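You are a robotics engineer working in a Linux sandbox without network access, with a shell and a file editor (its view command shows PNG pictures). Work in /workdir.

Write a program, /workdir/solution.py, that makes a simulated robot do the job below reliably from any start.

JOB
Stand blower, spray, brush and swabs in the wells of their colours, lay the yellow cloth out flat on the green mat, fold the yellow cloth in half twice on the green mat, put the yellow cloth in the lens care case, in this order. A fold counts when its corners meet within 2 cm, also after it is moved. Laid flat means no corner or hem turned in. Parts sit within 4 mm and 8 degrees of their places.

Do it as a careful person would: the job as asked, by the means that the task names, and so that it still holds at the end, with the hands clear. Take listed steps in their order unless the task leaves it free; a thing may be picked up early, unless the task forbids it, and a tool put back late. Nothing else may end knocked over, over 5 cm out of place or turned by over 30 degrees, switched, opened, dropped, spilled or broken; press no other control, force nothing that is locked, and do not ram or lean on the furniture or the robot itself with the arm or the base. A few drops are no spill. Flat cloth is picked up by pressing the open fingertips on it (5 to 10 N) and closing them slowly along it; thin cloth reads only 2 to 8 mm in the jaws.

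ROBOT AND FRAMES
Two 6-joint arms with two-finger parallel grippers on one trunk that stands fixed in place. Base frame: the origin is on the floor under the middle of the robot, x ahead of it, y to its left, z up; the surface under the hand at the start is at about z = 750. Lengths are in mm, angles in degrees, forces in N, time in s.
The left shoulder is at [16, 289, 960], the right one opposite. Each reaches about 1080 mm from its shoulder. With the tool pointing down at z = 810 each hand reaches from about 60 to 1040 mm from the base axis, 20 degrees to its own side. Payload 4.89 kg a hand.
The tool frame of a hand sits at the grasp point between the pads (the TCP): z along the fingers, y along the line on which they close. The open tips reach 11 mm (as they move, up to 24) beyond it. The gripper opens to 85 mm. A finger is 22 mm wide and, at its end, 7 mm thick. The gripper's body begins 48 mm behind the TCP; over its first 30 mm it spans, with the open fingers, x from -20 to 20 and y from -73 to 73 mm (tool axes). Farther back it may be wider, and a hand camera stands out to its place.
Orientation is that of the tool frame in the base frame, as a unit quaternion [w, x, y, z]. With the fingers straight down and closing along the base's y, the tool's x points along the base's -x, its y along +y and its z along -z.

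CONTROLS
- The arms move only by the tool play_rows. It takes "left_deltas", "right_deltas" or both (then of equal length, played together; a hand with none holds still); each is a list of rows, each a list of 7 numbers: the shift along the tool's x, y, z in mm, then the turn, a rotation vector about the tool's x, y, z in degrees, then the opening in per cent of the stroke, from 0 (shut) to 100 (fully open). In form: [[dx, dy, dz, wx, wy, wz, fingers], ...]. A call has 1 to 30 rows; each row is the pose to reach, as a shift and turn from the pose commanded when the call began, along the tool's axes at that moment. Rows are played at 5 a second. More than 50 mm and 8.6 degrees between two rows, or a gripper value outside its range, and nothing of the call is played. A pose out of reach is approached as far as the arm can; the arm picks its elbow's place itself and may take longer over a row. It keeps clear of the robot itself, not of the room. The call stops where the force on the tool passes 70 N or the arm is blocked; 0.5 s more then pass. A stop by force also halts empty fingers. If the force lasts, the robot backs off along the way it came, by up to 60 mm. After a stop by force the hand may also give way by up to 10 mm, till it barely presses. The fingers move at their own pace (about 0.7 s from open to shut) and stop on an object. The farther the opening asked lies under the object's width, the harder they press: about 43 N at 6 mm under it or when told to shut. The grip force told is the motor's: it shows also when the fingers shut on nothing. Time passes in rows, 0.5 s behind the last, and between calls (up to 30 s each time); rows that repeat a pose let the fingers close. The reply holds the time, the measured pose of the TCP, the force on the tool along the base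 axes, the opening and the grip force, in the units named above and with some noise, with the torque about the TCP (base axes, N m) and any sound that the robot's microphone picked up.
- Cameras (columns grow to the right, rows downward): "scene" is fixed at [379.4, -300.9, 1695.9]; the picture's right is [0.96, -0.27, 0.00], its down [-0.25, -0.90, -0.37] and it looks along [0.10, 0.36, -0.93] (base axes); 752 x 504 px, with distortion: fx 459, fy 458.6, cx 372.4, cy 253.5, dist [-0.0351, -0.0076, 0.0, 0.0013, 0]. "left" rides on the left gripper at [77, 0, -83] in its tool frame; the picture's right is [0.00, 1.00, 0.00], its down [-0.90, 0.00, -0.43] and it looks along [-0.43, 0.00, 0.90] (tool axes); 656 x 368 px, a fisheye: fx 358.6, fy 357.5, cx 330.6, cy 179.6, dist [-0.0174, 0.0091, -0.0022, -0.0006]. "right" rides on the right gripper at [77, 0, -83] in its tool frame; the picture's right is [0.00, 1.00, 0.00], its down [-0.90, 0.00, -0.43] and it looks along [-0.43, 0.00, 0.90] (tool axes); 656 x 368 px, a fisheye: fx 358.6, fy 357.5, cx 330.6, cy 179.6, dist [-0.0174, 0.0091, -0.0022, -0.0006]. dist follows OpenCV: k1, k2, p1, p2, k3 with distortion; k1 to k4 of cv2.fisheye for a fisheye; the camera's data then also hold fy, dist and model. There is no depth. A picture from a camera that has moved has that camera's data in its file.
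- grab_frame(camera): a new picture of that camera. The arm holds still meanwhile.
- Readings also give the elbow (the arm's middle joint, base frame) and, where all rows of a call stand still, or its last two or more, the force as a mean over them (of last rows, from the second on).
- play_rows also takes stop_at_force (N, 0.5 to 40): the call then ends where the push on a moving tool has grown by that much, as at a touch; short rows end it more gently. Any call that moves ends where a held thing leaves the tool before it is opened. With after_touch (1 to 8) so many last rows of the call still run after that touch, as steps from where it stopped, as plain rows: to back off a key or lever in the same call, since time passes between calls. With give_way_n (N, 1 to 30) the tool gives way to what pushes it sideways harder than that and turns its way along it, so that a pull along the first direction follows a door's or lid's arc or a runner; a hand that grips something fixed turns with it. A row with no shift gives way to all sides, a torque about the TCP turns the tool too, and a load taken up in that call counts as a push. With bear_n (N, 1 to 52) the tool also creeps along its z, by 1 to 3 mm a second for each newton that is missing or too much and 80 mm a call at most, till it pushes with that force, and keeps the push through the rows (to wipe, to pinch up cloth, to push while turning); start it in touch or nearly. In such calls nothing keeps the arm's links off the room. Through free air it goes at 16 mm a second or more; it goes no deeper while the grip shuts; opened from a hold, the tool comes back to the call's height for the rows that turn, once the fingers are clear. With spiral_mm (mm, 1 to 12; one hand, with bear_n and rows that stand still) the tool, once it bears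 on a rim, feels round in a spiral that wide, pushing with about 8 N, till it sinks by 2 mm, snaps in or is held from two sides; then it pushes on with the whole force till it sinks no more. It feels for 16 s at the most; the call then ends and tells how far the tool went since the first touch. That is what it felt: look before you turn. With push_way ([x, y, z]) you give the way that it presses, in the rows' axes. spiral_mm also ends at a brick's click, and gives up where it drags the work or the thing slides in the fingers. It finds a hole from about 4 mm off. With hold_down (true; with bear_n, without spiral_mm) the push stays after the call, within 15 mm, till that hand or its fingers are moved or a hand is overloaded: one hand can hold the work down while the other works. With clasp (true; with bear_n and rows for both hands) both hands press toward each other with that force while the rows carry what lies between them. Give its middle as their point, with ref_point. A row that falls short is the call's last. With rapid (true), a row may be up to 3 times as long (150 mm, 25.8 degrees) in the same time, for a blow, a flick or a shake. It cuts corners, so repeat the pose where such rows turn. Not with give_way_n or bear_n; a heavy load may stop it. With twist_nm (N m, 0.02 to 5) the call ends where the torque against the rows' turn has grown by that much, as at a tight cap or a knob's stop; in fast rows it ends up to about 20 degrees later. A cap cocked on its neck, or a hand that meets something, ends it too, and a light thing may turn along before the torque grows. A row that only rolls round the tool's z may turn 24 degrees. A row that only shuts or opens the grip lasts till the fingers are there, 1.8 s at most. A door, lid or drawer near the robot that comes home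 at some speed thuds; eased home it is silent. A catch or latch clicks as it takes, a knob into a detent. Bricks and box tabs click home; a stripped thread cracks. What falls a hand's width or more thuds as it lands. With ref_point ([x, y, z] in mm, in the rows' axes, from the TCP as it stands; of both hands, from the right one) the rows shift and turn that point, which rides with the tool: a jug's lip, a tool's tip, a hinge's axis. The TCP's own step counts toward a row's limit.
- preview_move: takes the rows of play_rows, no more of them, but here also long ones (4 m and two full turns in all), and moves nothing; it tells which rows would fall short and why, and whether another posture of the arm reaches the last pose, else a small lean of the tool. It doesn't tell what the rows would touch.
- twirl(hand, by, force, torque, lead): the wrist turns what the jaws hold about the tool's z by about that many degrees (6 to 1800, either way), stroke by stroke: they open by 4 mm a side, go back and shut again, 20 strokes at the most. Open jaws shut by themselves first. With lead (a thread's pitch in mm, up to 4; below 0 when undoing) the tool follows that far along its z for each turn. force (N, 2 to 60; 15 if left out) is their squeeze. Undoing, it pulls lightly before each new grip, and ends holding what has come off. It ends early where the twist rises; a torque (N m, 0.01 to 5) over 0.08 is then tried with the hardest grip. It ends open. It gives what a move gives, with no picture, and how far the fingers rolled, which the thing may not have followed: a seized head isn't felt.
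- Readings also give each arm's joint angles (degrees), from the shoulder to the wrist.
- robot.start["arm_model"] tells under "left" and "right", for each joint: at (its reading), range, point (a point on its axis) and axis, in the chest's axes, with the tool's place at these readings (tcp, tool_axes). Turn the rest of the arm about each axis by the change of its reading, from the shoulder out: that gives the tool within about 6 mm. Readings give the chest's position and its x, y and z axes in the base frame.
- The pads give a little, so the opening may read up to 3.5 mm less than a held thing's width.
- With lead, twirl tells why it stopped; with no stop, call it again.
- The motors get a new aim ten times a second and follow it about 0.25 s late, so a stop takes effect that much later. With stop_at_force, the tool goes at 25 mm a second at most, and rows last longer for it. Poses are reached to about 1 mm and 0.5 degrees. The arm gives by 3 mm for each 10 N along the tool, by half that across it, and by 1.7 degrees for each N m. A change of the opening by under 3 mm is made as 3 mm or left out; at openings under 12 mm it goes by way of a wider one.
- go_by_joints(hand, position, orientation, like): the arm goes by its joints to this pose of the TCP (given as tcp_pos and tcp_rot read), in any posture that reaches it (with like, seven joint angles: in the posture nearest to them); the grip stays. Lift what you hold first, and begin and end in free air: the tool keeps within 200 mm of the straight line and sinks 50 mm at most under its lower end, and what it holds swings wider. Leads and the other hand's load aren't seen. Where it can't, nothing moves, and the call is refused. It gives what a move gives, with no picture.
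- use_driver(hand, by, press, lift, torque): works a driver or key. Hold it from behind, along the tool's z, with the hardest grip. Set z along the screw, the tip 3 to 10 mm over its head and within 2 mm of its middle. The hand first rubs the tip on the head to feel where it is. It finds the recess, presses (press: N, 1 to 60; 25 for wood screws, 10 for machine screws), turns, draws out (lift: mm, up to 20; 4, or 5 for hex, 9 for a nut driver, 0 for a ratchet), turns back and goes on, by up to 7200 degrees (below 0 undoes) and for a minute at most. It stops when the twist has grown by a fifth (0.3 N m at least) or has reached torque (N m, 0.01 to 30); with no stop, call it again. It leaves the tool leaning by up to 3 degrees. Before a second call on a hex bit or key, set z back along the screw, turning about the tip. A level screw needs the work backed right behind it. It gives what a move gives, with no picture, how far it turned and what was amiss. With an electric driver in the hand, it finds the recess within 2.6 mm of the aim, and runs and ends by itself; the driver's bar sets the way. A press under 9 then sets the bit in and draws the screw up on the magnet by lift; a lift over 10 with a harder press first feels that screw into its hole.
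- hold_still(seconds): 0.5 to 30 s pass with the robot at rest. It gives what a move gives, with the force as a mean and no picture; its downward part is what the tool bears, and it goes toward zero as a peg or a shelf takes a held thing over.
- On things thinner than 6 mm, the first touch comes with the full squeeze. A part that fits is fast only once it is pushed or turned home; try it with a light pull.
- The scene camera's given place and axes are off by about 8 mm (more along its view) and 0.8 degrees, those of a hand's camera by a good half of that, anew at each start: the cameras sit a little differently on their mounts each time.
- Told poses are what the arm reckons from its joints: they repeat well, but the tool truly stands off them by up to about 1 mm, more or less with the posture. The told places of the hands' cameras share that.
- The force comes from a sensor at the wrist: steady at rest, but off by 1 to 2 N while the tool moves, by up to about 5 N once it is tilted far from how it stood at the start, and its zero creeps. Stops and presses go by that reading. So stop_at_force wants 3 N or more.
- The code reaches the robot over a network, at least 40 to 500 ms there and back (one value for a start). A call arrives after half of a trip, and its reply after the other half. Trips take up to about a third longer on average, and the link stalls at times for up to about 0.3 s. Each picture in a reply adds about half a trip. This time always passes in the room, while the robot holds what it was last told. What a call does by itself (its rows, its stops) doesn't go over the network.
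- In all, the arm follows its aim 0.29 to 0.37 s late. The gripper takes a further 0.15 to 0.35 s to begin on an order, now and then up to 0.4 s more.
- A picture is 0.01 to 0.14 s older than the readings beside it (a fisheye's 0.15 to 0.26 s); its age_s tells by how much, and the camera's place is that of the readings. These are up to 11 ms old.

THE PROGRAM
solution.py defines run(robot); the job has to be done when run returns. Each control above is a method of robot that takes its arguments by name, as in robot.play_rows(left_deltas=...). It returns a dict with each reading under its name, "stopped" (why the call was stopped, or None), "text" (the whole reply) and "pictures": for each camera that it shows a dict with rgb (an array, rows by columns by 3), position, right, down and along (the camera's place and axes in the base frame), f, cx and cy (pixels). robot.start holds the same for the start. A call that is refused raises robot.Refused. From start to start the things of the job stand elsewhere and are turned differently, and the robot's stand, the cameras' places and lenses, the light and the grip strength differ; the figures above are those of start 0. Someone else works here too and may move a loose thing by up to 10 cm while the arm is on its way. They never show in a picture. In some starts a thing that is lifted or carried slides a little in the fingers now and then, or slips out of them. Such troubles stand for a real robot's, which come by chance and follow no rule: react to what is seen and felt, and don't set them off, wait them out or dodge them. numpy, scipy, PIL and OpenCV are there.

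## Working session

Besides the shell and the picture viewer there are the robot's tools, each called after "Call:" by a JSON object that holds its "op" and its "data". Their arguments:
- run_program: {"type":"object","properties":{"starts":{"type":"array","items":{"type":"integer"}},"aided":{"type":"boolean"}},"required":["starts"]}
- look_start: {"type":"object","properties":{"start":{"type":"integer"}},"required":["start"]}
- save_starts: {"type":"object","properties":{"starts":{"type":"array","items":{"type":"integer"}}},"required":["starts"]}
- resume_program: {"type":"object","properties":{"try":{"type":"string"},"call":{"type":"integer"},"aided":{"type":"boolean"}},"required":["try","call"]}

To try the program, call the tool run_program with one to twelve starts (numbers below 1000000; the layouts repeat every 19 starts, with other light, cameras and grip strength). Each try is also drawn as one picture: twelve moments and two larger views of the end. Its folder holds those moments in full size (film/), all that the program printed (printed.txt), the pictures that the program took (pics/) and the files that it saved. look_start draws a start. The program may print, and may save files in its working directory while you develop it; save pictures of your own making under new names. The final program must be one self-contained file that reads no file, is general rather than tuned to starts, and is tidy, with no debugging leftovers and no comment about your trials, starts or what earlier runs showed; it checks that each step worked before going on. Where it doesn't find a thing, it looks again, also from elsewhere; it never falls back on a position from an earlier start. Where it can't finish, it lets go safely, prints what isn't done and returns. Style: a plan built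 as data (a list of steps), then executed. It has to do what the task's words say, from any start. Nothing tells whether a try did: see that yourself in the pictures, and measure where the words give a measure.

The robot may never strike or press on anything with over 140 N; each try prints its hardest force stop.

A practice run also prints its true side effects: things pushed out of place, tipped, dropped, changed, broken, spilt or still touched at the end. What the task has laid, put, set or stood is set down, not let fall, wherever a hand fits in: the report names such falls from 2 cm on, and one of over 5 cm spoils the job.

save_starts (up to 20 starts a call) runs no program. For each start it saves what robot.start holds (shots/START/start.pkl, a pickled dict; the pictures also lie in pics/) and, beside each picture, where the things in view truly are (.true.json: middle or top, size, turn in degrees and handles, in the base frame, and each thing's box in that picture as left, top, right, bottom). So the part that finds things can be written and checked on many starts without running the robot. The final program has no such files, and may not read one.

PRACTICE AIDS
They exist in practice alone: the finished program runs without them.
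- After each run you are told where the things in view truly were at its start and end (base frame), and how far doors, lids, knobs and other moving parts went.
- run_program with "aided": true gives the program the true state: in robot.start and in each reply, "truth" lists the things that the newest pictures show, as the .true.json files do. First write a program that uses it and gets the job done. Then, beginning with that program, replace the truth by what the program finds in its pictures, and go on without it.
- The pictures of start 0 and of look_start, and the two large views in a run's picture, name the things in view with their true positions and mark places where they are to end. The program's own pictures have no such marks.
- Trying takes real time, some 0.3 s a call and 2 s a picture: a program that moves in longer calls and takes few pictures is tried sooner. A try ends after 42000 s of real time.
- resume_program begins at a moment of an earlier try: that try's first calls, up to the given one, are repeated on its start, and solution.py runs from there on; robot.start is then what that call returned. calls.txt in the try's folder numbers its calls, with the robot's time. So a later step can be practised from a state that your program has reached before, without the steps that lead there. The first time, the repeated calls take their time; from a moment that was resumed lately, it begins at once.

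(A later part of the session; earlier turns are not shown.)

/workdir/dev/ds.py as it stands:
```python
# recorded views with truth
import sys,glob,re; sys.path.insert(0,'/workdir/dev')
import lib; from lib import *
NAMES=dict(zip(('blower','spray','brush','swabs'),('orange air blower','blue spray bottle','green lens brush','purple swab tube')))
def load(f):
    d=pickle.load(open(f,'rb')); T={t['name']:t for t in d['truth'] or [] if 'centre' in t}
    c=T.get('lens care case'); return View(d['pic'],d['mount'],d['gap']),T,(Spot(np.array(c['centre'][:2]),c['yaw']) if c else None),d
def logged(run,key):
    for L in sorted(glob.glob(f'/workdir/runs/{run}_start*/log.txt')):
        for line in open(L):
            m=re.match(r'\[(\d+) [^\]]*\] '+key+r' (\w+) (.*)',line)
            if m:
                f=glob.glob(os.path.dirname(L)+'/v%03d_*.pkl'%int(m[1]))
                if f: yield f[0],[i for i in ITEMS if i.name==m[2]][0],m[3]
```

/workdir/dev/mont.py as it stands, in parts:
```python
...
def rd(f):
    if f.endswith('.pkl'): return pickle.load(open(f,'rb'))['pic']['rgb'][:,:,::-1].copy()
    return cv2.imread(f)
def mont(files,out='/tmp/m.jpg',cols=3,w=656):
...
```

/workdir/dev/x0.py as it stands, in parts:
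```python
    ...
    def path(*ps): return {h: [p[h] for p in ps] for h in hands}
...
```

```bash
cd /workdir; for s in 190 191 192 193 195 196 199 200 201 204 206 208; do echo "== $s"; awk '/GAPS fold1/{f=1} /GAPS fold2|SETBACK/{f=0} f' runs/038_start$s/log.txt | grep -E "PINCH|TRUE (hem|taut|held|hanging)|TAUT2|ENDS|differs [1-9]" | sed 's/array//g; s/open [0-9.]* //' | cut -c1-170; done
```

```text
== 190
[152 340.5|1760] ENDS [590.27  87.98] [488.87  18.47]
[160 361.8|1908] PINCH [2.9] [2.9]
[166 374.0|2048] PINCH [4.9] [3.2]
[167 374.0|2053] TRUE hem pinched [[456, 106, 755], [538, -33, 756], [554, -52, 753], [443, 116, 755]] top 833.0 sides [161.0, 25.0, 201.0, 16.0]
[170 379.6|2114] TAUT2 85.58 91.79 [2.9, 3.2]
[171 379.6|2117] TRUE taut [[448, 64, 757], [497, -30, 765], [516, -49, 753], [433, 74, 754]] top 854.0 sides [106.0, 29.0, 148.0, 18.0]
[172 383.8|2173] TRUE hanging [[341, -12, 803], [355, -21, 816], [347, -22, 781], [340, -16, 779]] top 918.0 sides [21.0, 36.0, 9.0, 24.0]
[174 390.3|2277] TRUE held [[480, -24, 758], [498, -17, 753], [465, -18, 755], [459, -19, 758]] top 800.0 sides [20.0, 33.0, 7.0, 22.0]
== 191
[178 432.1|2275] ENDS [586.83  38.08] [486.91 -33.5 ]
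[186 455.7|2447] PINCH [4.3] [4.1]
[192 473.1|2633] PINCH [4.1] [4.1]
[193 473.1|2638] TRUE hem pinched [[446, 64, 755], [447, 48, 755], [549, -99, 759], [557, -103, 754]] top 827.0 sides [16.0, 179.0, 10.0, 201.0]
[196 479.8|2728] TAUT2 85.78 95.24 [4.1, 4.1]
[197 479.8|2735] TRUE taut [[438, 21, 758], [439, 5, 757], [504, -96, 755], [516, -100, 753]] top 847.0 sides [16.0, 120.0, 13.0, 144.0]
[198 484.5|2802] TRUE hanging [[333, -61, 782], [331, -65, 797], [365, -73, 799], [351, -66, 779]] top 912.0 sides [16.0, 35.0, 25.0, 19.0]
[201 493.0|2943] TRUE held [[458, -66, 763], [473, -70, 763], [482, -80, 753], [462, -70, 760]] top 792.0 sides [16.0, 17.0, 23.0, 6.0]
== 192
[200 411.6|2122] ENDS [639.13  88.79] [536.43  18.35]
[208 431.5|2307] PINCH [3.6] [3.1]
[214 442.4|2407] PINCH [0.0] [0.0]
[223 461.2|2570] PINCH [1.7] [1.7]
[224 461.2|2572] TRUE hem pinched [[614, -63, 754], [612, -58, 754], [494, 113, 761], [499, 100, 761]] top 835.0 sides [5.0, 208.0, 14.0, 200.0]
[327 675.1|4304] ENDS [642.55  89.03] [538.46  17.68]
[335 690.9|4400] PINCH [2.9] [2.9]
[341 711.0|4568] PINCH [2.4] [2.4]
[342 711.0|4571] TRUE hem pinched [[613, -60, 754], [614, -60, 753], [494, 125, 755], [496, 118, 756]] top 827.0 sides [1.0, 221.0, 7.0, 213.0]
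[351 730.7|4780] PINCH [1.9] [1.9]
[352 730.7|4782] TRUE hem pinched [[609, -61, 753], [613, -58, 753], [496, 122, 755], [497, 114, 755]] top 833.0 sides [5.0, 215.0, 8.0, 208.0]
[361 749.4|4991] PINCH [2.9] [2.9]
[362 749.4|4994] TRUE hem pinched [[594, -51, 753], [609, -54, 753], [499, 113, 756], [502, 101, 756]] top 839.0 sides [15.0, 200.0, 12.0, 178.0]
== 193
[263 554.9|2639] ENDS [739.66  89.81] [637.11  20.05]
[271 574.5|2779] PINCH [3.6] [3.1]
[277 589.2|2956] PINCH [4.0] [4.0]
[278 589.2|2958] TRUE hem pinched [[697, -46, 756], [706, -46, 755], [595, 119, 762], [598, 103, 761]] top 828.0 sides [9.0, 199.0, 16.0, 179.0]
[281 594.4|3015] TAUT2 86.06 95.33 [3.1, 4.0]
[282 594.4|3017] TRUE taut [[657, -44, 758], [667, -44, 756], [582, 73, 753], [589, 58, 762]] top 848.0 sides [10.0, 145.0, 19.0, 123.0]
[283 598.3|3061] TRUE hanging [[498, -12, 799], [497, -13, 780], [481, -17, 782], [456, -5, 813]] top 913.0 sides [19.0, 17.0, 42.0, 45.0]
[286 605.9|3192] TRUE held [[631, -24, 753], [609, -13, 753], [608, -16, 765], [627, -16, 775]] top 791.0 sides [25.0, 12.0, 21.0, 24.0]
== 195
[194 449.4|2378] ENDS [688.23  89.1 ] [586.85  18.73]
[202 471.6|2480] PINCH [7.6] [1.6]
[208 483.2|2608] PINCH [2.4] [2.4]
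[209 483.2|2612] TRUE hem pinched [[548, 96, 754], [639, -60, 755], [647, -72, 754], [543, 116, 758]] top 823.0 sides [181.0, 14.0, 215.0, 21.0]
[218 503.4|2878] PINCH [2.4] [2.4]
[219 503.4|2883] TRUE hem pinched [[547, 90, 754], [632, -56, 753], [643, -70, 755], [544, 114, 761]] top 827.0 sides [169.0, 18.0, 209.0, 25.0]
[228 523.6|3117] PINCH [3.2] [2.8]
[229 523.6|3122] TRUE hem pinched [[549, 75, 754], [614, -41, 756], [620, -67, 755], [544, 103, 761]] top 830.0 sides [133.0, 27.0, 186.0, 29.0]
[317 714.6|4420] ENDS [689.11  86.92] [586.32  16.97]
[325 737.0|4527] PINCH [3.6] [3.6]
[331 758.1|4821] PINCH [4.0] [3.6]
[332 758.1|4826] TRUE hem pinched [[542, 117, 753], [663, -58, 753], [663, -60, 755], [542, 115, 757]] top 826.0 sides [213.0, 3.0, 213.0, 4.0]
[335 765.0|4900] TAUT2 86.92 105.3 [3.6, 3.6]
[336 765.0|4904] TRUE taut [[534, 78, 753], [618, -51, 753], [618, -53, 756], [535, 73, 762]] top 836.0 sides [154.0, 4.0, 151.0, 10.0]
[337 769.6|4958] TRUE hanging [[443, -9, 774], [449, -1, 775], [464, -7, 778], [417, -4, 787]] top 901.0 sides [10.0, 16.0, 48.0, 29.0]
[340 778.0|5096] TRUE held [[557, -12, 758], [558, -7, 757], [565, -12, 753], [562, -13, 769]] top 782.0 sides [5.0, 9.0, 16.0, 12.0]
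== 196
[185 446.7|2054] ENDS [739.76  39.23] [638.22 -32.04]
[193 470.2|2200] PINCH [3.5] [2.7]
[199 483.1|2395] PINCH [3.5] [3.5]
[200 483.1|2401] TRUE hem pinched [[596, 66, 756], [716, -102, 765], [719, -107, 763], [592, 66, 754]] top 827.0 sides [207.0, 6.0, 215.0, 4.0]
[203 489.8|2480] TAUT2 85.04 96.59 [2.7, 3.5]
[204 489.8|2485] TRUE taut [[585, 24, 755], [667, -98, 758], [671, -103, 754], [583, 24, 753]] top 835.0 sides [147.0, 8.0, 155.0, 3.0]
[205 494.4|2527] TRUE hanging [[488, -68, 788], [513, -52, 783], [510, -66, 777], [488, -64, 777]] top 900.0 sides [30.0, 16.0, 22.0, 12.0]
[207 501.2|2610] TRUE held [[606, -62, 757], [620, -56, 753], [612, -61, 754], [606, -65, 756]] top 782.0 sides [16.0, 9.0, 7.0, 3.0]
== 199
[220 542.7|2542] ENDS [689.12  89.08] [586.7  18.1]
[228 564.7|2696] PINCH [3.3] [3.3]
[234 577.2|2875] PINCH [3.6] [3.6]
[235 577.2|2880] TRUE hem pinched [[547, 116, 760], [548, 98, 761], [644, -48, 755], [661, -58, 757]] top 827.0 sides [18.0, 175.0, 20.0, 208.0]
[238 583.5|2949] TAUT2 85.93 95.08 [3.3, 3.6]
[239 583.5|2954] TRUE taut [[541, 72, 761], [542, 54, 759], [600, -44, 758], [619, -53, 756]] top 851.0 sides [18.0, 114.0, 21.0, 147.0]
[240 588.1|3002] TRUE hanging [[432, -10, 784], [423, -15, 806], [455, -28, 807], [455, -17, 779]] top 916.0 sides [24.0, 35.0, 30.0, 25.0]
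[243 596.5|3147] TRUE held [[559, -15, 767], [582, -23, 768], [587, -28, 753], [566, -20, 753]] top 795.0 sides [24.0, 17.0, 22.0, 16.0]
== 200
[191 414.3|2273] ENDS [690.34  39.58] [587.37 -30.98]
[199 434.9|2405] PINCH [3.5] [3.5]
[205 446.8|2530] PINCH [4.5] [3.8]
[206 446.8|2532] TRUE hem pinched [[544, 71, 754], [662, -105, 755], [665, -108, 753], [544, 68, 753]] top 827.0 sides [212.0, 5.0, 214.0, 3.0]
[209 453.4|2608] TAUT2 86.31 104.67 [3.5, 3.8]
[210 453.4|2610] TRUE taut [[534, 31, 753], [618, -99, 756], [621, -100, 753], [535, 26, 754]] top 838.0 sides [155.0, 4.0, 153.0, 5.0]
[211 457.4|2663] TRUE hanging [[436, -59, 784], [457, -61, 786], [451, -61, 778], [435, -56, 778]] top 902.0 sides [21.0, 10.0, 17.0, 7.0]
[213 463.7|2757] TRUE held [[558, -61, 757], [573, -60, 755], [564, -59, 755], [556, -59, 756]] top 784.0 sides [15.0, 9.0, 8.0, 3.0]
== 201
[225 524.4|2523] ENDS [591.79  90.4 ] [487.88  20.14]
[233 546.9|2647] PINCH [3.2] [2.9]
[239 564.0|2898] PINCH [4.4] [4.4]
[240 564.0|2904] TRUE hem pinched [[448, 106, 753], [460, 97, 766], [546, -41, 755], [549, -50, 753]] top 830.0 sides [20.0, 163.0, 10.0, 186.0]
[243 569.7|2970] TAUT2 87.56 90.89 [2.9, 4.4]
[244 569.7|2975] TRUE taut [[437, 58, 753], [446, 57, 770], [501, -31, 757], [503, -39, 753]] top 853.0 sides [19.0, 105.0, 9.0, 117.0]
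[245 574.3|3028] TRUE hanging [[346, -30, 795], [328, -5, 811], [356, -12, 799], [348, -24, 792]] top 918.0 sides [35.0, 31.0, 16.0, 7.0]
[248 582.6|3174] TRUE held [[471, -29, 761], [486, -14, 770], [484, -25, 755], [473, -26, 759]] top 796.0 sides [23.0, 19.0, 12.0, 4.0]
== 204
[191 403.2|2282] ENDS [547.56  40.42] [445.77 -31.63]
[199 418.9|2369] PINCH [2.9] [2.3]
[205 429.4|2470] PINCH [8.4] [8.4]
[206 429.4|2472] TRUE hem pinched [[411, 64, 755], [509, -91, 757], [521, -107, 758], [401, 68, 756]] top 833.0 sides [183.0, 20.0, 212.0, 11.0]
[209 435.4|2531] TAUT2 87.0 104.79 [2.3, 8.4]
[210 435.4|2533] TRUE taut [[418, 33, 755], [459, -74, 753], [520, -106, 756], [404, 66, 760]] top 848.0 sides [115.0, 69.0, 207.0, 36.0]
[211 439.4|2570] TRUE hanging [[288, -46, 791], [282, -57, 808], [340, 29, 751], [286, 40, 737]] top 911.0 sides [21.0, 118.0, 57.0, 102.0]
[213 445.6|2647] TRUE held [[414, -59, 753], [431, -64, 753], [367, 36, 753], [372, 36, 771]] top 794.0 sides [18.0, 119.0, 19.0, 105.0]
== 206
[218 467.3|2567] ENDS [743.38  40.  ] [640.06 -27.46]
[226 488.3|2700] PINCH [2.9] [2.9]
[232 503.9|2932] PINCH [4.0] [4.0]
[233 503.9|2935] TRUE hem pinched [[601, 67, 755], [608, 54, 755], [702, -97, 756], [702, -100, 754]] top 829.0 sides [15.0, 178.0, 4.0, 195.0]
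[236 510.3|3007] TAUT2 84.65 103.53 [2.9, 4.0]
[237 510.3|3009] TRUE taut [[594, 30, 753], [599, 10, 755], [657, -90, 753], [680, -97, 763]] top 848.0 sides [21.0, 116.0, 26.0, 154.0]
[238 514.5|3053] TRUE hanging [[488, -57, 776], [497, -64, 804], [498, -66, 795], [511, -51, 775]] top 913.0 sides [30.0, 9.0, 28.0, 24.0]
[240 520.9|3155] TRUE held [[609, -57, 758], [628, -62, 755], [639, -73, 759], [608, -54, 753]] top 795.0 sides [20.0, 16.0, 37.0, 6.0]
== 208
[176 427.6|2368] ENDS [539.76 190.94] [438.45 119.13]
[184 446.1|2442] PINCH [2.7] [2.4]
[190 472.2|2727] PINCH [2.4] [2.4]
[191 472.2|2731] TRUE hem pinched [[393, 217, 755], [516, 47, 759], [527, 41, 757], [392, 226, 754]] top 829.0 sides [210.0, 13.0, 229.0, 9.0]
[200 494.1|2948] PINCH [2.4] [2.4]
[201 494.1|2952] TRUE hem pinched [[391, 212, 754], [517, 46, 753], [528, 42, 753], [393, 225, 753]] top 835.0 sides [208.0, 12.0, 227.0, 13.0]
[210 520.6|3225] PINCH [2.0] [2.0]
[211 520.6|3230] TRUE hem pinched [[393, 213, 753], [515, 47, 754], [526, 44, 753], [397, 225, 753]] top 841.0 sides [206.0, 11.0, 222.0, 13.0]
```

```bash
cd /workdir; ls runs/038_start190 | head -80 | tr '\n' ' '; cat dev/z.py dev/cz.py dev/mont.py
```

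```text
calls.txt film film.png log.txt pics printed.txt solution.py state_0.pkl state_1.pkl state_10.pkl state_11.pkl state_12.pkl state_13.pkl state_2.pkl state_3.pkl state_4.pkl state_5.pkl state_6.pkl state_7.pkl state_8.pkl state_9.pkl v014_left.pkl v016_left.pkl v021_left.pkl v027_left.pkl v029_left.pkl v031_left.pkl v036_left.pkl v043_left.pkl v045_left.pkl v047_left.pkl v052_left.pkl v059_left.pkl v061_left.pkl v063_left.pkl v068_left.pkl v074_left.pkl v076_left.pkl v078_left.pkl v079_scene.pkl v081_left.pkl v091_left.pkl v093_left.pkl v096_right.pkl v107_left.pkl v108_right.pkl v110_left.pkl v111_right.pkl v125_left.pkl v126_right.pkl v133_left.pkl v134_right.pkl v136_left.pkl v137_right.pkl v146_right.pkl v151_left.pkl v152_right.pkl v154_left.pkl v155_right.pkl v167_right.pkl v171_right.pkl v174_right.pkl v179_left.pkl v180_right.pkl v183_right.pkl v185_right.pkl v188_left.pkl v190_left.pkl v198_left.pkl v200_left.pkl v202_left.pkl v203_scene.pkl v207_left.pkl v212_left.pkl v214_left.pkl v224_left.pkl v226_left.pkl v228_left.pkl import sys; sys.path.insert(0,'/workdir/dev')
from ds import *
# z.py HALFPX ZOOM COLS file:corner ...
H,Z,C=map(int,sys.argv[1:4]); tiles=[]
for a in sys.argv[4:]:
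    f,k=a.split(':'); f=glob.glob('/workdir/runs/'+f+'*.pkl')[0]; v,T,c,d=load(f); t=[x for x in d['truth'] if x['name']=='yellow cloth'][0]; oc=np.array(t['own_corners'],float)
    uv=v.project(oc); m=uv[int(k)].round().astype(int); im=cv2.copyMakeBorder(v.rgb,H+1000,H+1000,H+1000,H+1000,cv2.BORDER_CONSTANT)[m[1]+1000:m[1]+1000+2*H,m[0]+1000:m[0]+1000+2*H]
    im=cv2.resize(im,None,fx=Z,fy=Z,interpolation=cv2.INTER_CUBIC)
    for j,p in enumerate(uv):
        q=((p-m+H+.5)*Z).astype(int); cv2.circle(im,tuple(q.tolist()),2,(255,0,0),-1); cv2.putText(im,f'{j}:{oc[j,2]-752:.0f}',(int(q[0])+4,int(q[1])-4),0,.45,(0,255,255),1)
    cv2.putText(im,f[18:-4],(3,12),0,.45,(255,255,255),1); tiles.append(im)
while len(tiles)%C: tiles.append(tiles[0]*0)
cv2.imwrite('/tmp/m.jpg',np.vstack([np.hstack(tiles[i:i+C]) for i in range(0,len(tiles),C)])[...,::-1])
# cz.py COLS HALF STEP run:start:from:to | files : contrast-stretched top views with true corners (z in label)
import sys; sys.path.insert(0,'/workdir/dev')
from cm import *
def tile2(f,half,step):
    d=pickle.load(open(f,'rb')); v=View(d['pic'],d['mount'],d['gap'])
    t=[x for x in (d['truth'] or []) if x['name']=='yellow cloth']
    p=Plan(v,[600,0],500,754,4.0); c=p.xy[largest_patch(is_colour(p.rgb,'yellow'))].mean(0)
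    p=Plan(v,c,half,754,step); y=is_colour(p.rgb,'yellow'); g=p.rgb[...,1].astype(float); m=np.median(g[y]); s=np.clip(150+(g/m-1)*420,0,255)
    im=np.where(y[...,None],np.dstack([s,s,s*0.6]),p.rgb*0.45).astype(np.uint8)
    im=np.ascontiguousarray(im[::-1,::-1]); n=len(im)-1
    px=lambda q:(int(n-(q[1]-p.origin[1])/step),int(n-(q[0]-p.origin[0])/step))
    if t:
        for k,q in enumerate(t[0]['own_corners']):
            q2=v.on_level(v.project(np.array([q],float)),754)[0]
            cv2.circle(im,px(q2),2,(255,0,0),-1); cv2.putText(im,f'{q[2]-753:.0f}',(px(q2)[0]+3,px(q2)[1]-3),0,0.4,(0,255,255),1)
    cv2.putText(im,f.split('/')[-2][4:]+' '+f.split('/')[-1][:4]+(' %.2f top %d'%(t[0]['lies_open'],t[0]['top_z']-753) if t else ''),(4,12),0,0.42,(255,255,255),1)
    return im
if __name__=='__main__':
    cols,half,step=int(sys.argv[1]),float(sys.argv[2]),float(sys.argv[3]); fs=[]
    for a in sys.argv[4:]:
        if ':' in a:
            r,s,*k=a.split(':'); f=seen_files(r,s); fs+=f[int(k[0]):(int(k[1]) if len(k)>1 and k[1] else None)] if k else f
        else: fs.append(a)
    sheet([tile2(f,half,step) for f in fs],cols)
import sys,glob,cv2,numpy as np,pickle,os
def rd(f):
    if f.endswith('.pkl'): return pickle.load(open(f,'rb'))['pic']['rgb'][:,:,::-1].copy()
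    return cv2.imread(f)
def mont(files,out='/tmp/m.jpg',cols=3,w=656):
    ims=[]
    for f in files:
        im=rd(f) if isinstance(f,str) else f
        im=cv2.resize(im,(w,int(im.shape[0]*w/im.shape[1])),interpolation=cv2.INTER_AREA if w<im.shape[1] else cv2.INTER_CUBIC)
        if isinstance(f,str): cv2.putText(im,os.path.basename(f)[:-4],(4,16),0,.55,(255,255,255),2)
        ims.append(im)
    rows=[]
    for i in range(0,len(ims),cols):
        r=ims[i:i+cols];h=max(a.shape[0] for a in r);R=np.zeros((h,w*cols,3),np.uint8)
        for j,a in enumerate(r):R[:a.shape[0],j*w:(j+1)*w]=a
        rows.append(R)
    cv2.imwrite(out,np.vstack(rows),[1,90])
if __name__=='__main__':
    mont(sys.argv[3:],cols=int(sys.argv[1]),w=int(sys.argv[2]))
```

```bash
cd /workdir; python3 - <<'E'
import sys; sys.path.insert(0,'dev')
from mont import *
L=[('195',332),('196',200),('200',206),('190',167),('191',193),('193',278),('199',235),('201',240),('206',233),('204',206),('192',342),('208',191)]
ims=[]
for s,k in L:
    im=rd(f'runs/038_start{s}/v{k}_right.pkl'); cv2.putText(im,s,(4,20),0,.7,(255,255,255),2); ims.append(im)
mont(ims,cols=3,w=656)
E
```

```text
(no output)
```

View /tmp/m.jpg

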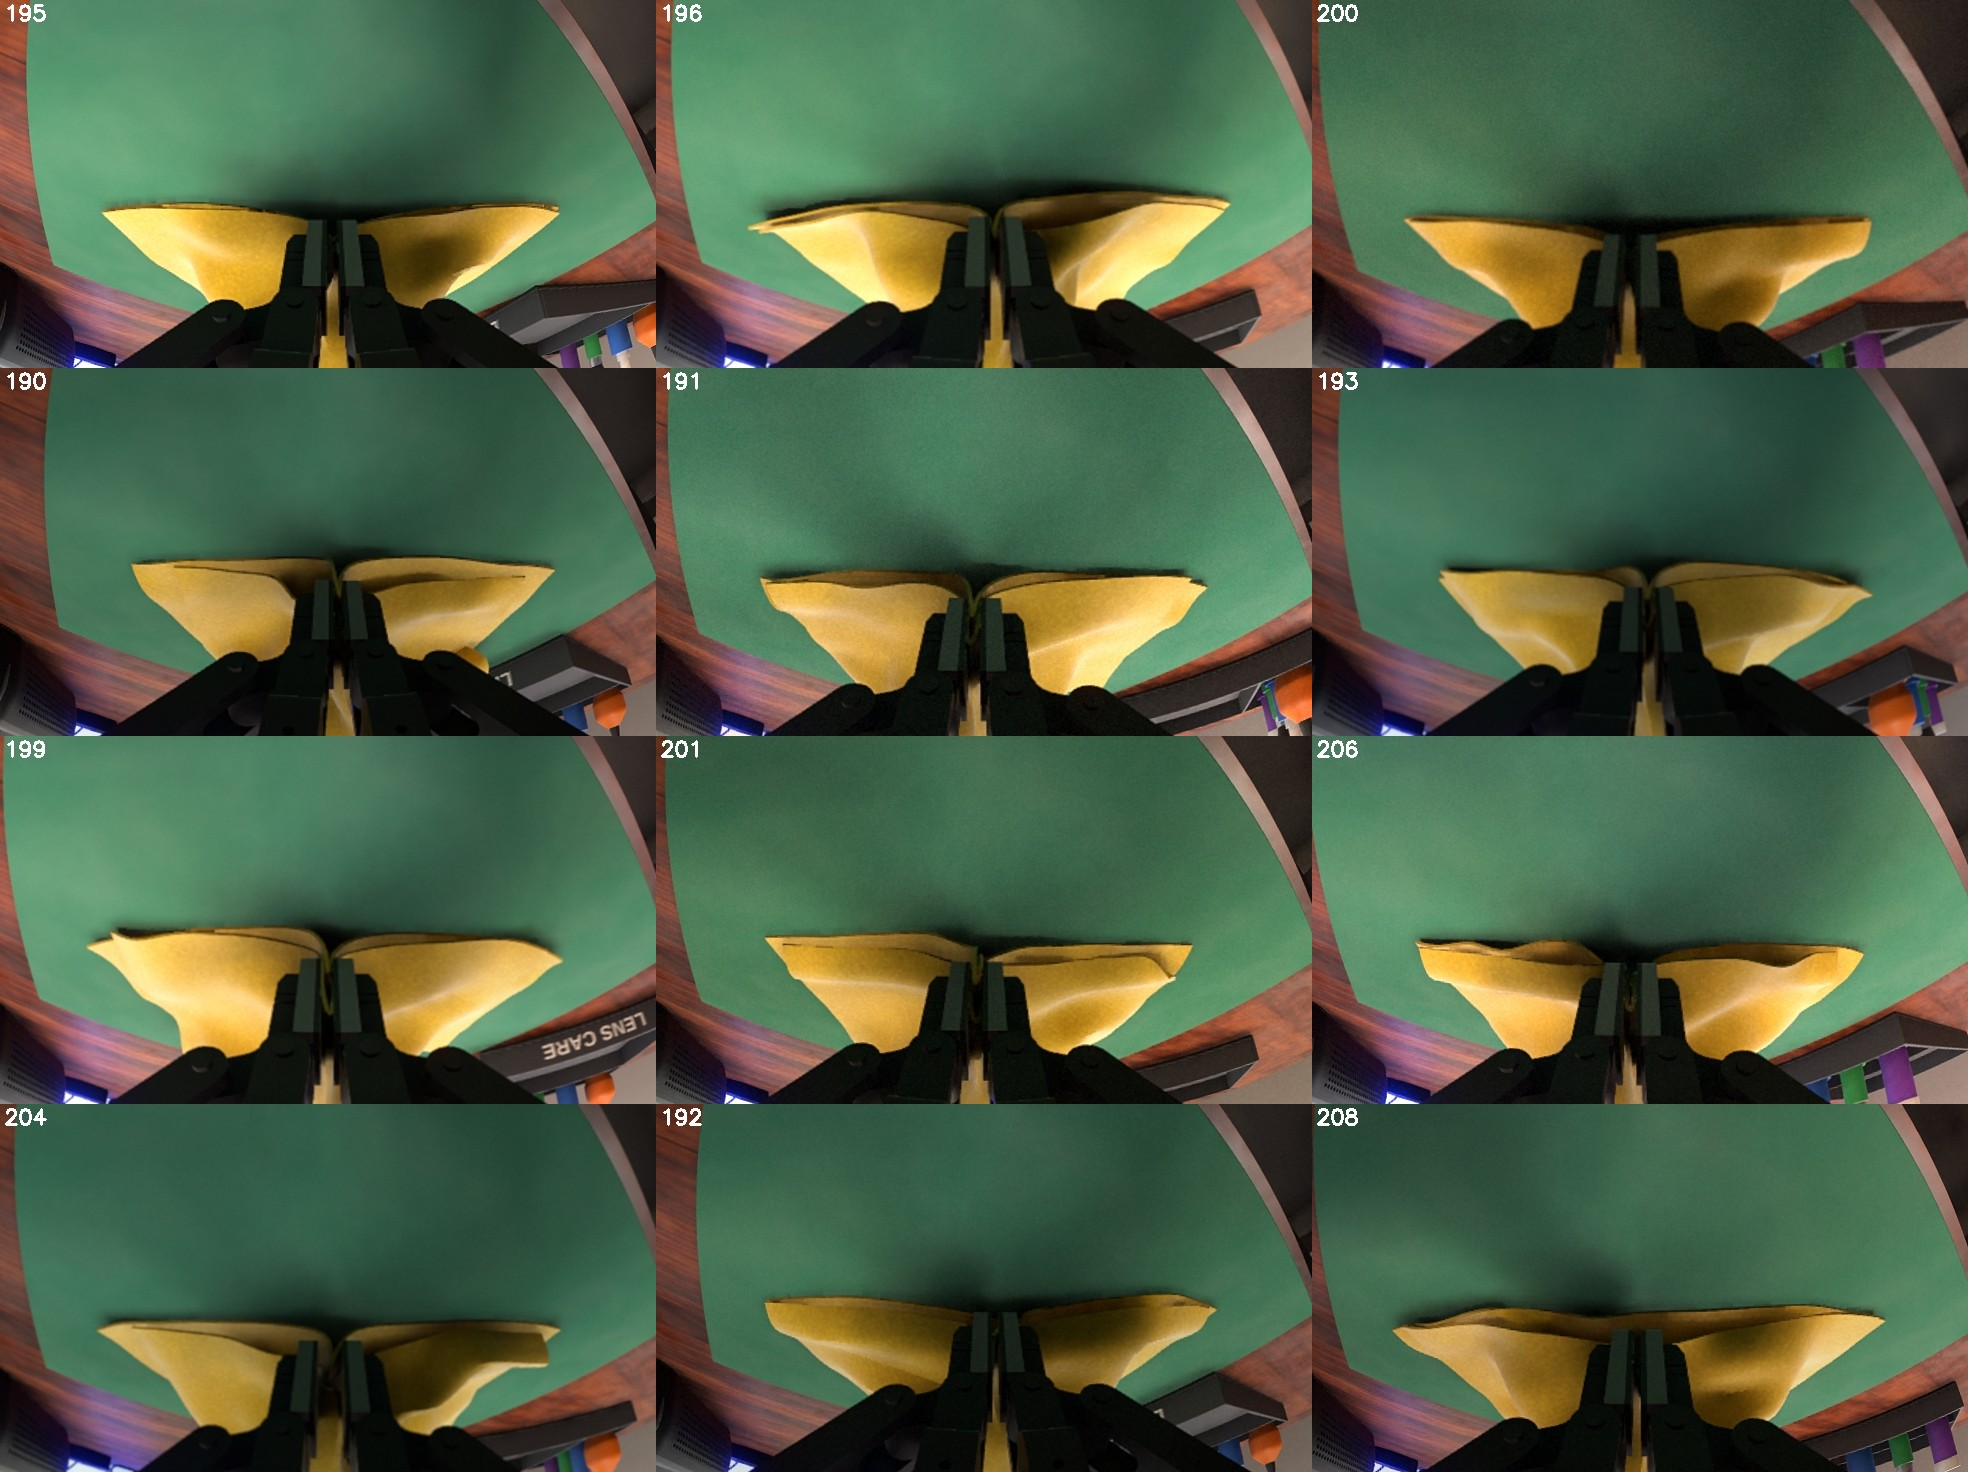

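```bash
cd /workdir; cat > solution.py <<'E'
import time
def run(robot):
    a = time.time(); robot.hold_still(seconds=8); print('wall', round(a % 10000), round(time.time() % 10000))
E
```

```text
(no output)
```

Call:
{"op": "run_program", "data": {"starts": [16], "aided": true}}

```text
start 16: the program ran to its end; ended at 9 s after 1 calls; force stops 0; side effects: none; picture: runs/039_start16/film.png
truly, at the start (base frame, mm): lens care case middle [718.0, 335.0, 764.0], turned -176.0 degrees; orange air blower middle [590.0, -203.0, 799.0], turned -51.0 degrees; blue spray bottle middle [669.0, -206.0, 791.0], turned -21.0 degrees; green lens brush middle [670.0, -489.0, 794.0], turned 11.0 degrees; purple swab tube middle [626.0, -326.0, 787.0], turned 119.0 degrees; yellow cloth middle [785.0, -330.0, 765.0], its own corners [[777.0, -229.0, 751.0], [725.0, -305.0, 751.0], [754.0, -456.0, 770.0], [852.0, -302.0, 751.0]], 38% lying open; green mat top [694.0, 10.0, 752.0], turned -90.0 degrees; lens care case top [715.0, 373.0, 755.0], turned -176.0 degrees; rubber foot middle [981.0, -222.0, 868.0], turned -78.0 degrees; lens cap middle [933.0, -433.0, 822.0], turned -78.0 degrees; tilt foot middle [976.0, -356.0, 857.0], turned -78.0 degrees; focus ring middle [942.0, -431.0, 822.0], turned to 20.0 degrees (shut 0.0, open 120.0)
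truly, at the end (base frame, mm): lens care case middle [718.0, 335.0, 764.0], turned -176.0 degrees; orange air blower middle [590.0, -203.0, 799.0], turned -51.0 degrees; blue spray bottle middle [669.0, -206.0, 791.0], turned -21.0 degrees; green lens brush middle [670.0, -489.0, 794.0], turned 11.0 degrees; purple swab tube middle [626.0, -326.0, 787.0], turned 119.0 degrees; yellow cloth middle [785.0, -330.0, 765.0], its own corners [[777.0, -229.0, 751.0], [725.0, -305.0, 751.0], [754.0, -456.0, 770.0], [852.0, -302.0, 751.0]], 38% lying open; green mat top [694.0, 10.0, 752.0], turned -90.0 degrees; lens care case top [715.0, 373.0, 755.0], turned -176.0 degrees; rubber foot middle [981.0, -222.0, 868.0], turned -78.0 degrees; lens cap middle [933.0, -433.0, 822.0], turned -78.0 degrees; tilt foot middle [976.0, -356.0, 857.0], turned -78.0 degrees; focus ring middle [942.0, -431.0, 822.0], turned to 20.0 degrees (shut 0.0, open 120.0)
truly, parts that move: focus ring turns from 0 (shut) to 120 (open) degrees: 20 at the start, 20 to 20 on the way, 20 at the end
wall 9798 9815
```

Call:
{"op": "run_program", "data": {"starts": [35], "aided": true}}

```text
start 35: the program ran to its end; ended at 9 s after 1 calls; force stops 0; side effects: none; picture: runs/040_start35/film.png
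truly, at the start (base frame, mm): lens care case middle [718.0, 335.0, 764.0], turned -176.0 degrees; orange air blower middle [590.0, -203.0, 799.0], turned -51.0 degrees; blue spray bottle middle [669.0, -206.0, 791.0], turned -21.0 degrees; green lens brush middle [670.0, -489.0, 794.0], turned 11.0 degrees; purple swab tube middle [626.0, -326.0, 787.0], turned 119.0 degrees; yellow cloth middle [785.0, -330.0, 765.0], its own corners [[777.0, -229.0, 751.0], [725.0, -305.0, 751.0], [754.0, -456.0, 770.0], [852.0, -302.0, 751.0]], 38% lying open; green mat top [694.0, 10.0, 752.0], turned -90.0 degrees; lens care case top [715.0, 373.0, 755.0], turned -176.0 degrees; tilt foot middle [976.0, -356.0, 857.0], turned -78.0 degrees; lens cap middle [933.0, -433.0, 822.0], turned -78.0 degrees; rubber foot middle [981.0, -222.0, 868.0], turned -78.0 degrees; focus ring middle [942.0, -431.0, 822.0], turned to 20.0 degrees (shut 0.0, open 120.0); rubber foot middle [1030.0, -445.0, 868.0], turned -78.0 degrees
truly, at the end (base frame, mm): lens care case middle [718.0, 335.0, 764.0], turned -176.0 degrees; orange air blower middle [590.0, -203.0, 799.0], turned -51.0 degrees; blue spray bottle middle [669.0, -206.0, 791.0], turned -21.0 degrees; green lens brush middle [670.0, -489.0, 794.0], turned 11.0 degrees; purple swab tube middle [626.0, -326.0, 787.0], turned 119.0 degrees; yellow cloth middle [785.0, -330.0, 765.0], its own corners [[777.0, -229.0, 751.0], [725.0, -305.0, 751.0], [754.0, -456.0, 770.0], [852.0, -302.0, 751.0]], 38% lying open; green mat top [694.0, 10.0, 752.0], turned -90.0 degrees; lens care case top [715.0, 373.0, 755.0], turned -176.0 degrees; tilt foot middle [976.0, -356.0, 857.0], turned -78.0 degrees; lens cap middle [933.0, -433.0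, 822.0], turned -78.0 degrees; rubber foot middle [981.0, -222.0, 868.0], turned -78.0 degrees; focus ring middle [942.0, -431.0, 822.0], turned to 20.0 degrees (shut 0.0, open 120.0); rubber foot middle [1030.0, -445.0, 868.0], turned -78.0 degrees
truly, parts that move: focus ring turns from 0 (shut) to 120 (open) degrees: 20 at the start, 20 to 20 on the way, 20 at the end
wall 9866 9883
```

```bash
cd /workdir; for r in 028 029 030 031 032 033; do echo "== $r"; grep -E "view|PINCH|TRUE|TENT|VARIANT" runs/${r}_start178/log.txt | sed 's/array//g; s/open [0-9.]* //' | cut -c1-150 | head -14; done; cat dev/e20.py
```

```text
== 028
[5 232.2|105] PINCH [3.6] [3.3]
[6 232.2|108] view right
[6 232.2|108] TRUE fold pinched [[571, -123, 761], [570, -121, 757], [434, 80, 757], [438, 77, 758]] top 782.0 sides [5.0, 243.0, 5.0, 240.0]
[8 234.3|131] view right
[8 234.3|131] TRUE tent [[572, -112, 760], [570, -111, 757], [443, 77, 764], [445, 75, 764]] top 824.0 sides [4.0, 227.0, 3.0, 226.0]
[11 238.2|177] view right
[11 238.2|177] TRUE pressed [[572, -112, 761], [570, -111, 756], [443, 77, 765], [446, 75, 764]] top 824.0 sides [5.0, 227.0, 4.0, 226.0]
[13 242.2|223] PINCH [3.6] [3.6]
[14 242.2|225] view right
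[14 242.2|225] TRUE pinched [[562, -108, 755], [564, -106, 753], [446, 66, 765], [448, 64, 765]] top 824.0 sides [3.0, 209.0, 3.0, 207.0]
[16 244.3|253] view right
[17 244.3|256] view left
[17 244.3|256] TRUE lifted [[536, -87, 759], [537, -83, 753], [451, 41, 753], [453, 40, 755]] top 837.0 sides [7.0, 151.0, 3.0, 152.0]
[20 249.3|341] view right
== 029
[5 232.3|133] PINCH [4.0] [2.6]
[7 233.6|158] view right
[7 233.6|158] TRUE tent [[571, -119, 761], [570, -118, 757], [436, 80, 756], [440, 77, 757]] top 801.0 sides [4.0, 239.0, 5.0, 236.0]
[11 241.4|318] PINCH [2.3] [2.3]
[12 241.4|322] view right
[12 241.4|322] TRUE pinched [[548, -114, 756], [570, -118, 753], [438, 79, 759], [441, 63, 757]] top 802.0 sides [23.0, 237.0, 16.0, 207.0]
== 030
[5 232.7|141] PINCH [3.3] [2.6]
[7 234.7|177] view right
[7 234.7|177] TRUE tent [[572, -109, 760], [571, -108, 757], [445, 81, 764], [448, 78, 764]] top 829.0 sides [3.0, 227.0, 4.0, 224.0]
[11 242.6|284] PINCH [3.3] [3.3]
[12 242.6|287] view right
[12 242.6|287] TRUE pinched [[562, -106, 755], [565, -103, 753], [448, 66, 764], [450, 65, 764]] top 829.0 sides [5.0, 206.0, 2.0, 205.0]
[16 247.9|386] view right
[16 247.9|386] TRUE taut [[555, -99, 756], [558, -96, 753], [450, 58, 753], [452, 56, 755]] top 815.0 sides [5.0, 188.0, 3.0, 186.0]
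[18 249.9|422] view right
[18 249.9|422] TRUE up [[509, -38, 793], [513, -11, 788], [474, -6, 796], [477, -5, 803]] top 908.0 sides [28.0, 40.0, 8.0, 47.0]
[20 253.5|496] view right
[21 253.5|501] view left
[21 253.5|501] TRUE hanging [[376, -53, 795], [366, -39, 785], [345, -62, 791], [345, -55, 799]] top 908.0 sides [20.0, 32.0, 11.0, 31.0]
[23 257.3|573] view right
== 031
[5 232.7|76] PINCH [3.3] [2.6]
[10 247.2|294] PINCH [3.3] [3.3]
[10 247.2|294] TRUE pinched [[562, -106, 755], [565, -103, 753], [449, 66, 765], [451, 65, 765]] top 829.0 sides [5.0, 205.0, 2.0, 204.0]
[12 249.5|337] view right
[13 249.5|341] view left
[13 249.5|341] TRUE up [[560, -71, 812], [565, -53, 801], [479, 26, 798], [484, 50, 809]] top 935.0 sides [22.0, 117.0, 27.0, 143.0]
[16 252.9|388] view right
[16 252.9|388] TRUE let go [[522, -35, 798], [538, -23, 788], [498, 26, 789], [496, 26, 796]] top 935.0 sides [22.0, 63.0, 7.0, 66.0]
[19 258.3|450] view left
[19 258.3|450] TRUE hang [[532, -20, 806], [548, -8, 799], [535, 13, 795], [522, 20, 803]] top 958.0 sides [21.0, 25.0, 17.0, 41.0]
[21 261.3|489] view left
[21 261.3|489] TRUE out [[361, -43, 805], [360, -24, 797], [339, -23, 795], [325, -31, 803]] top 958.0 sides [21.0, 21.0, 18.0, 38.0]
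[23 265.1|545] view left
[23 265.1|545] TRUE half [[387, -51, 751], [377, -32, 743], [361, -33, 748], [364, -43, 748]] top 843.0 sides [23.0, 17.0, 10.0, 25.0]
== 032
[9 242.9|160] view left
[9 242.9|160] TRUE mid [[577, -117, 757], [577, -119, 756], [430, 77, 757], [435, 73, 758]] top 778.0 sides [2.0, 245.0, 6.0, 237.0]
[11 244.9|167] view left
[11 244.9|167] TRUE hang [[577, -117, 757], [577, -119, 756], [430, 77, 757], [435, 73, 758]] top 778.0 sides [2.0, 245.0, 6.0, 237.0]
[13 247.8|174] view left
[13 247.8|174] TRUE out [[577, -117, 757], [577, -119, 756], [430, 77, 757], [435, 73, 758]] top 778.0 sides [2.0, 245.0, 6.0, 237.0]
[15 251.6|184] view left
[15 251.6|184] TRUE half [[577, -117, 757], [577, -119, 756], [430, 77, 757], [435, 73, 758]] top 778.0 sides [2.0, 245.0, 6.0, 237.0]
[17 255.0|200] view left
[17 255.0|200] TRUE laid [[577, -117, 758], [577, -119, 757], [430, 77, 758], [435, 73, 758]] top 777.0 sides [2.0, 245.0, 6.0, 237.0]
[22 262.9|237] view left
[23 262.9|238] view right
[23 262.9|238] TRUE seen [[578, -117, 760], [577, -118, 758], [430, 77, 758], [435, 73, 758]] top 779.0 sides [2.0, 244.0, 6.0, 238.0]
[23 262.9|238] TRUE fold2 [[578, -117, 760], [577, -118, 758], [430, 77, 758], [435, 73, 758]] top 779.0 sides [2.0, 244.0, 6.0, 238.0]
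== 033
[6 239.7|125] PINCH [2.3] [2.0]
[9 243.7|188] view left
[9 243.7|188] TRUE mid [[524, -59, 758], [563, -64, 757], [494, 68, 757], [472, -10, 759]] top 889.0 sides [39.0, 149.0, 81.0, 71.0]
[11 245.7|215] view left
[11 245.7|215] TRUE hang [[528, -44, 819], [581, 3, 787], [568, 38, 786], [484, 1, 820]] top 956.0 sides [78.0, 37.0, 98.0, 63.0]
[13 248.5|253] view left
[13 248.5|253] TRUE out [[391, -43, 819], [366, 29, 786], [334, 32, 788], [318, -53, 822]] top 956.0 sides [83.0, 32.0, 93.0, 74.0]
[15 252.3|302] view left
[15 252.3|302] TRUE half [[458, -49, 763], [382, 36, 727], [357, 18, 729], [385, -65, 753]] top 841.0 sides [120.0, 31.0, 91.0, 75.0]
[17 255.8|358] view left
[17 255.8|358] TRUE laid [[501, -38, 753], [462, 4, 753], [453, -15, 758], [509, -87, 754]] top 798.0 sides [57.0, 22.0, 91.0, 50.0]
[22 263.6|415] view left
[23 263.6|417] view right
[23 263.6|417] TRUE seen [[501, -39, 753], [462, 4, 753], [453, -15, 758], [509, -88, 754]] top 791.0 sides [58.0, 22.0, 92.0, 50.0]
def lens(oc): return np.sort(norm(oc - np.roll(oc, -1, 0))).round()
def press(rig, grips, force):
    touches = {hand: standing(grip, grip.pos, MAT_Z) for hand, grip in grips.items()}
    rig.move({hand: [backed(pose, 18), backed(pose, 6)] for hand, pose in touches.items()}, step=15, hold=1)
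    rig.move({hand: [rig.aim[hand]] for hand in grips}, hold=5, bear_n=force)
def about_tips(pose, z, xy=None, **parts):
    tip = tip_of(pose); pose = pose._replace(**parts)
    return pose._replace(pos=at(tip if xy is None else xy, z) - tip_reach(pose.gap) * rotation(pose).apply([0, 0, 1]))
def drape2(bench, middle):
    rig = bench.rig; begin = {hand: rig.aim[hand] for hand in HANDS}
    left, right = (tip_of(begin[hand])[:2] for hand in HANDS); turn = heading(left - right) - 90
    def holding(xy, rise, angle):
        half = unit(angle + 90) * norm(left - right) / 2
        return {hand: about_tips(pose, MAT_Z + rise, xy + OUTWARD[hand] * half, yaw=pose.yaw + angle - turn, lean=turned(pose.lean, angle - turn)) for hand, pose in begin.items()}
    square = bench.mat.angle; end = middle + unit(square) * 44
    run = (end - bench.on_mat(-TABLE_EDGE - 24, 0)) @ unit(square); out = end - unit(square) * run
    rig.move(together(holding((left + right) / 2, 135, turn)), step=20, hold=1); spy(rig, 'right'); note('GAPS up', gaps(ct('up')))
    rig.move(together(holding(out, 135, square)), step=25, hold=2)
    spy(rig, 'right'); spy(rig, 'left'); note('GAPS hanging', gaps(ct('hanging')))
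    path = [holding(out + unit(square) * run * share, rise, square) for share, rise in ((0, 66), (0.26, 36), (0.5, 28), (0.75, 24), (1, 19))]
    rig.move(together(*path[:3]), step=15, hold=1); spy(rig, 'right'); note('GAPS comb', gaps(ct('comb')))
    rig.move(together(*path[3:]), step=15, hold=1); spy(rig, 'right'); note('GAPS held', gaps(ct('held')), [rig.width(h) for h in HANDS])
    bench.hold = tuple(standing(rig.aim['left'], tip_of(rig.aim['left']), MAT_Z + 8))
    release(rig, HANDS, 16, height=8)
    return see_cloth(bench, middle)
def fold2(b):
    rig = b.rig; more = 11 * unit(V['lean'])[0]
    fold, hem = crease_ends(b.cloth); across = unit(heading(fold - hem)); note('ENDS', fold, hem)
    grips = facing(fold - across * (V['fold_in'] + more), hem + across * (V['hem_in'] + more), V['gap'], V['lean'])
    rig.move({h: rig.over(h, backed(standing(g, g.pos, MAT_Z), 70), CLEAR_Z) for h, g in grips.items()})
    press(rig, {'left': grips['left']}, 7); shut_on_cloth(rig, ['left'], 7); low = rig.aim['left']
    rise = V['rise']; back = 112 - np.sqrt(112 ** 2 - rise ** 2)
    rig.go('left', standing(low, tip_of(low)[:2] - across * back, MAT_Z + rise), step=10, hold=1); spy(rig, 'right'); ct('tent')
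    press(rig, {'right': grips['right']}, 7)
    shut_on_cloth(rig, ['right'], 7); spy(rig, 'right'); sides = lens(ct('pinched')); note('SIDES', sides)
    if sides[3] - sides[2] > 15: return False
    rig.move({'left': [about_tips(low, MAT_Z + 42, lean=-across * (V['lean'] + V['level']))], 'right': [about_tips(rig.aim['right'], MAT_Z + 42, lean=across * (V['lean'] - V['level']))]}, step=10, hold=1)
    before = norm(rig.pos('left') - rig.pos('right'))
    rig.move({h: [rig.changed(h, pos=rig.aim[h].pos + at(across * OUTWARD[h] * 8, 0))] for h in HANDS}, step=1, stop_at_force=3)
    note('TAUT', norm(rig.pos('left') - rig.pos('right')) - before, rig.force('left'), rig.force('right'), [rig.width(h) for h in HANDS])
    rig.move({h: [rig.changed(h, pos=rig.aim[h].pos - at(across * OUTWARD[h] * 0.7, 0))] for h in HANDS}, hold=1); spy(rig, 'right'); ct('taut')
    packet = drape2(b, b.on_mat(-25, HOME_Y)); note('GAPS fold2', gaps(ct('fold2')), packet.size); save_state(b, 'packet')
    return is_packet(packet)
def tray_path(bench, way, roll):
    tray = on_case(bench.case, TRAY_MIDDLE)
    return [standing(Pose(None, way + roll, 0.0), tray + unit(way) * ahead, CASE_FLOOR_Z + rise)
            for ahead, rise in ((-150, 195), (-150, 160), (-100, 145), (-45, 100), (15, 45), (62, 16))]
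def tray_way(bench, hand):
    options = []
    for way, roll in itertools.product(bench.case.angle + np.array([45, 135]), (-90, 90)):
        way = wrap(way + roll, bench.rig.bearing(hand, bench.case.middle)) - roll
        path = tray_path(bench, way, roll)
        if all(bench.rig.reaches(hand, pose) for pose in path):
            room = min(hand_room(bench, pose) for pose in path)
            options.append((min(room, 20) - 10 * (roll > 0) - 0.02 * abs(way), way, roll))
    note('ways', np.round(options).tolist())
    return max(options)[1:]
def pack2(b):
    rig, hand = b.rig, 'left'; b.park('right'); hold = Pose(*b.hold); grip = about_tips(hold, tip_of(hold)[2], gap=28.)
    rig.go(hand, *rig.over(hand, backed(grip, 50), CLEAR_Z), hold=1); spy(rig, hand)
    rig.go(hand, grip, step=15, hold=1); spy(rig, hand)
    rig.go(hand, *[about_tips(hold, tip_of(hold)[2], gap=g) for g in (20, 13, 0)], hold=1); note('PINCH again', rig.width(hand), rig.force(hand))
    xy, inward, lean = tip_of(hold)[:2], unit(b.mat.angle - 135), norm(hold.lean)
    def peeled(back, rise, share): return about_tips(hold, MAT_Z + rise, xy + inward * back, yaw=hold.yaw + 45 * share, lean=turned(hold.lean, 45 * share) / lean * (lean - 45 * share) if lean - 45 * share > 0 or share < 1 else (0., 0.))
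    rig.go(hand, peeled(4, 35, 0.4), peeled(18, 70, 0.8), peeled(45, 115, 1), step=15, hold=1); spy(rig, hand); note('GAPS peel', gaps(ct('peel')), rig.width(hand))
    rig.go(hand, peeled(70, 195, 1), step=20, hold=1); spy(rig, hand); rig.view('scene'); note('GAPS hang', gaps(ct('hang')), rig.width(hand))
    path = tray_path(b, *tray_way(b, hand)); b.busy = hand
    rig.go(hand, path[0], step=25, hold=2); rig.go(hand, *path[1:4], step=14); spy(rig, hand); note('GAPS half', gaps(ct('half')))
    rig.go(hand, *path[4:], step=14, hold=1); spy(rig, hand); note('GAPS laid', gaps(ct('laid')), rig.force(hand)); b.busy = None
    release(rig, [hand], 20, CASE_FLOOR_Z, 12); check_packed(b)
def run(robot):
    b = load_state(Spy(robot), '/workdir/runs/025_start178/state_strip0.pkl')
    V.update(tol=30, bias=0, lean=25, gap=40., fold_in=5, hem_in=6, rise=60, level=9)
    try:
        if fold2(b): pack2(b)
    except Exception: note(traceback.format_exc()); print('exception')
```

```bash
cd /workdir; python3 dev/mont.py 2 900 runs/028_start178/v006_right.pkl runs/028_start178/v008_right.pkl runs/028_start178/v011_right.pkl runs/028_start178/v014_right.pkl runs/029_start178/v007_right.pkl runs/030_start178/v007_right.pkl
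```

```text
(no output)
```

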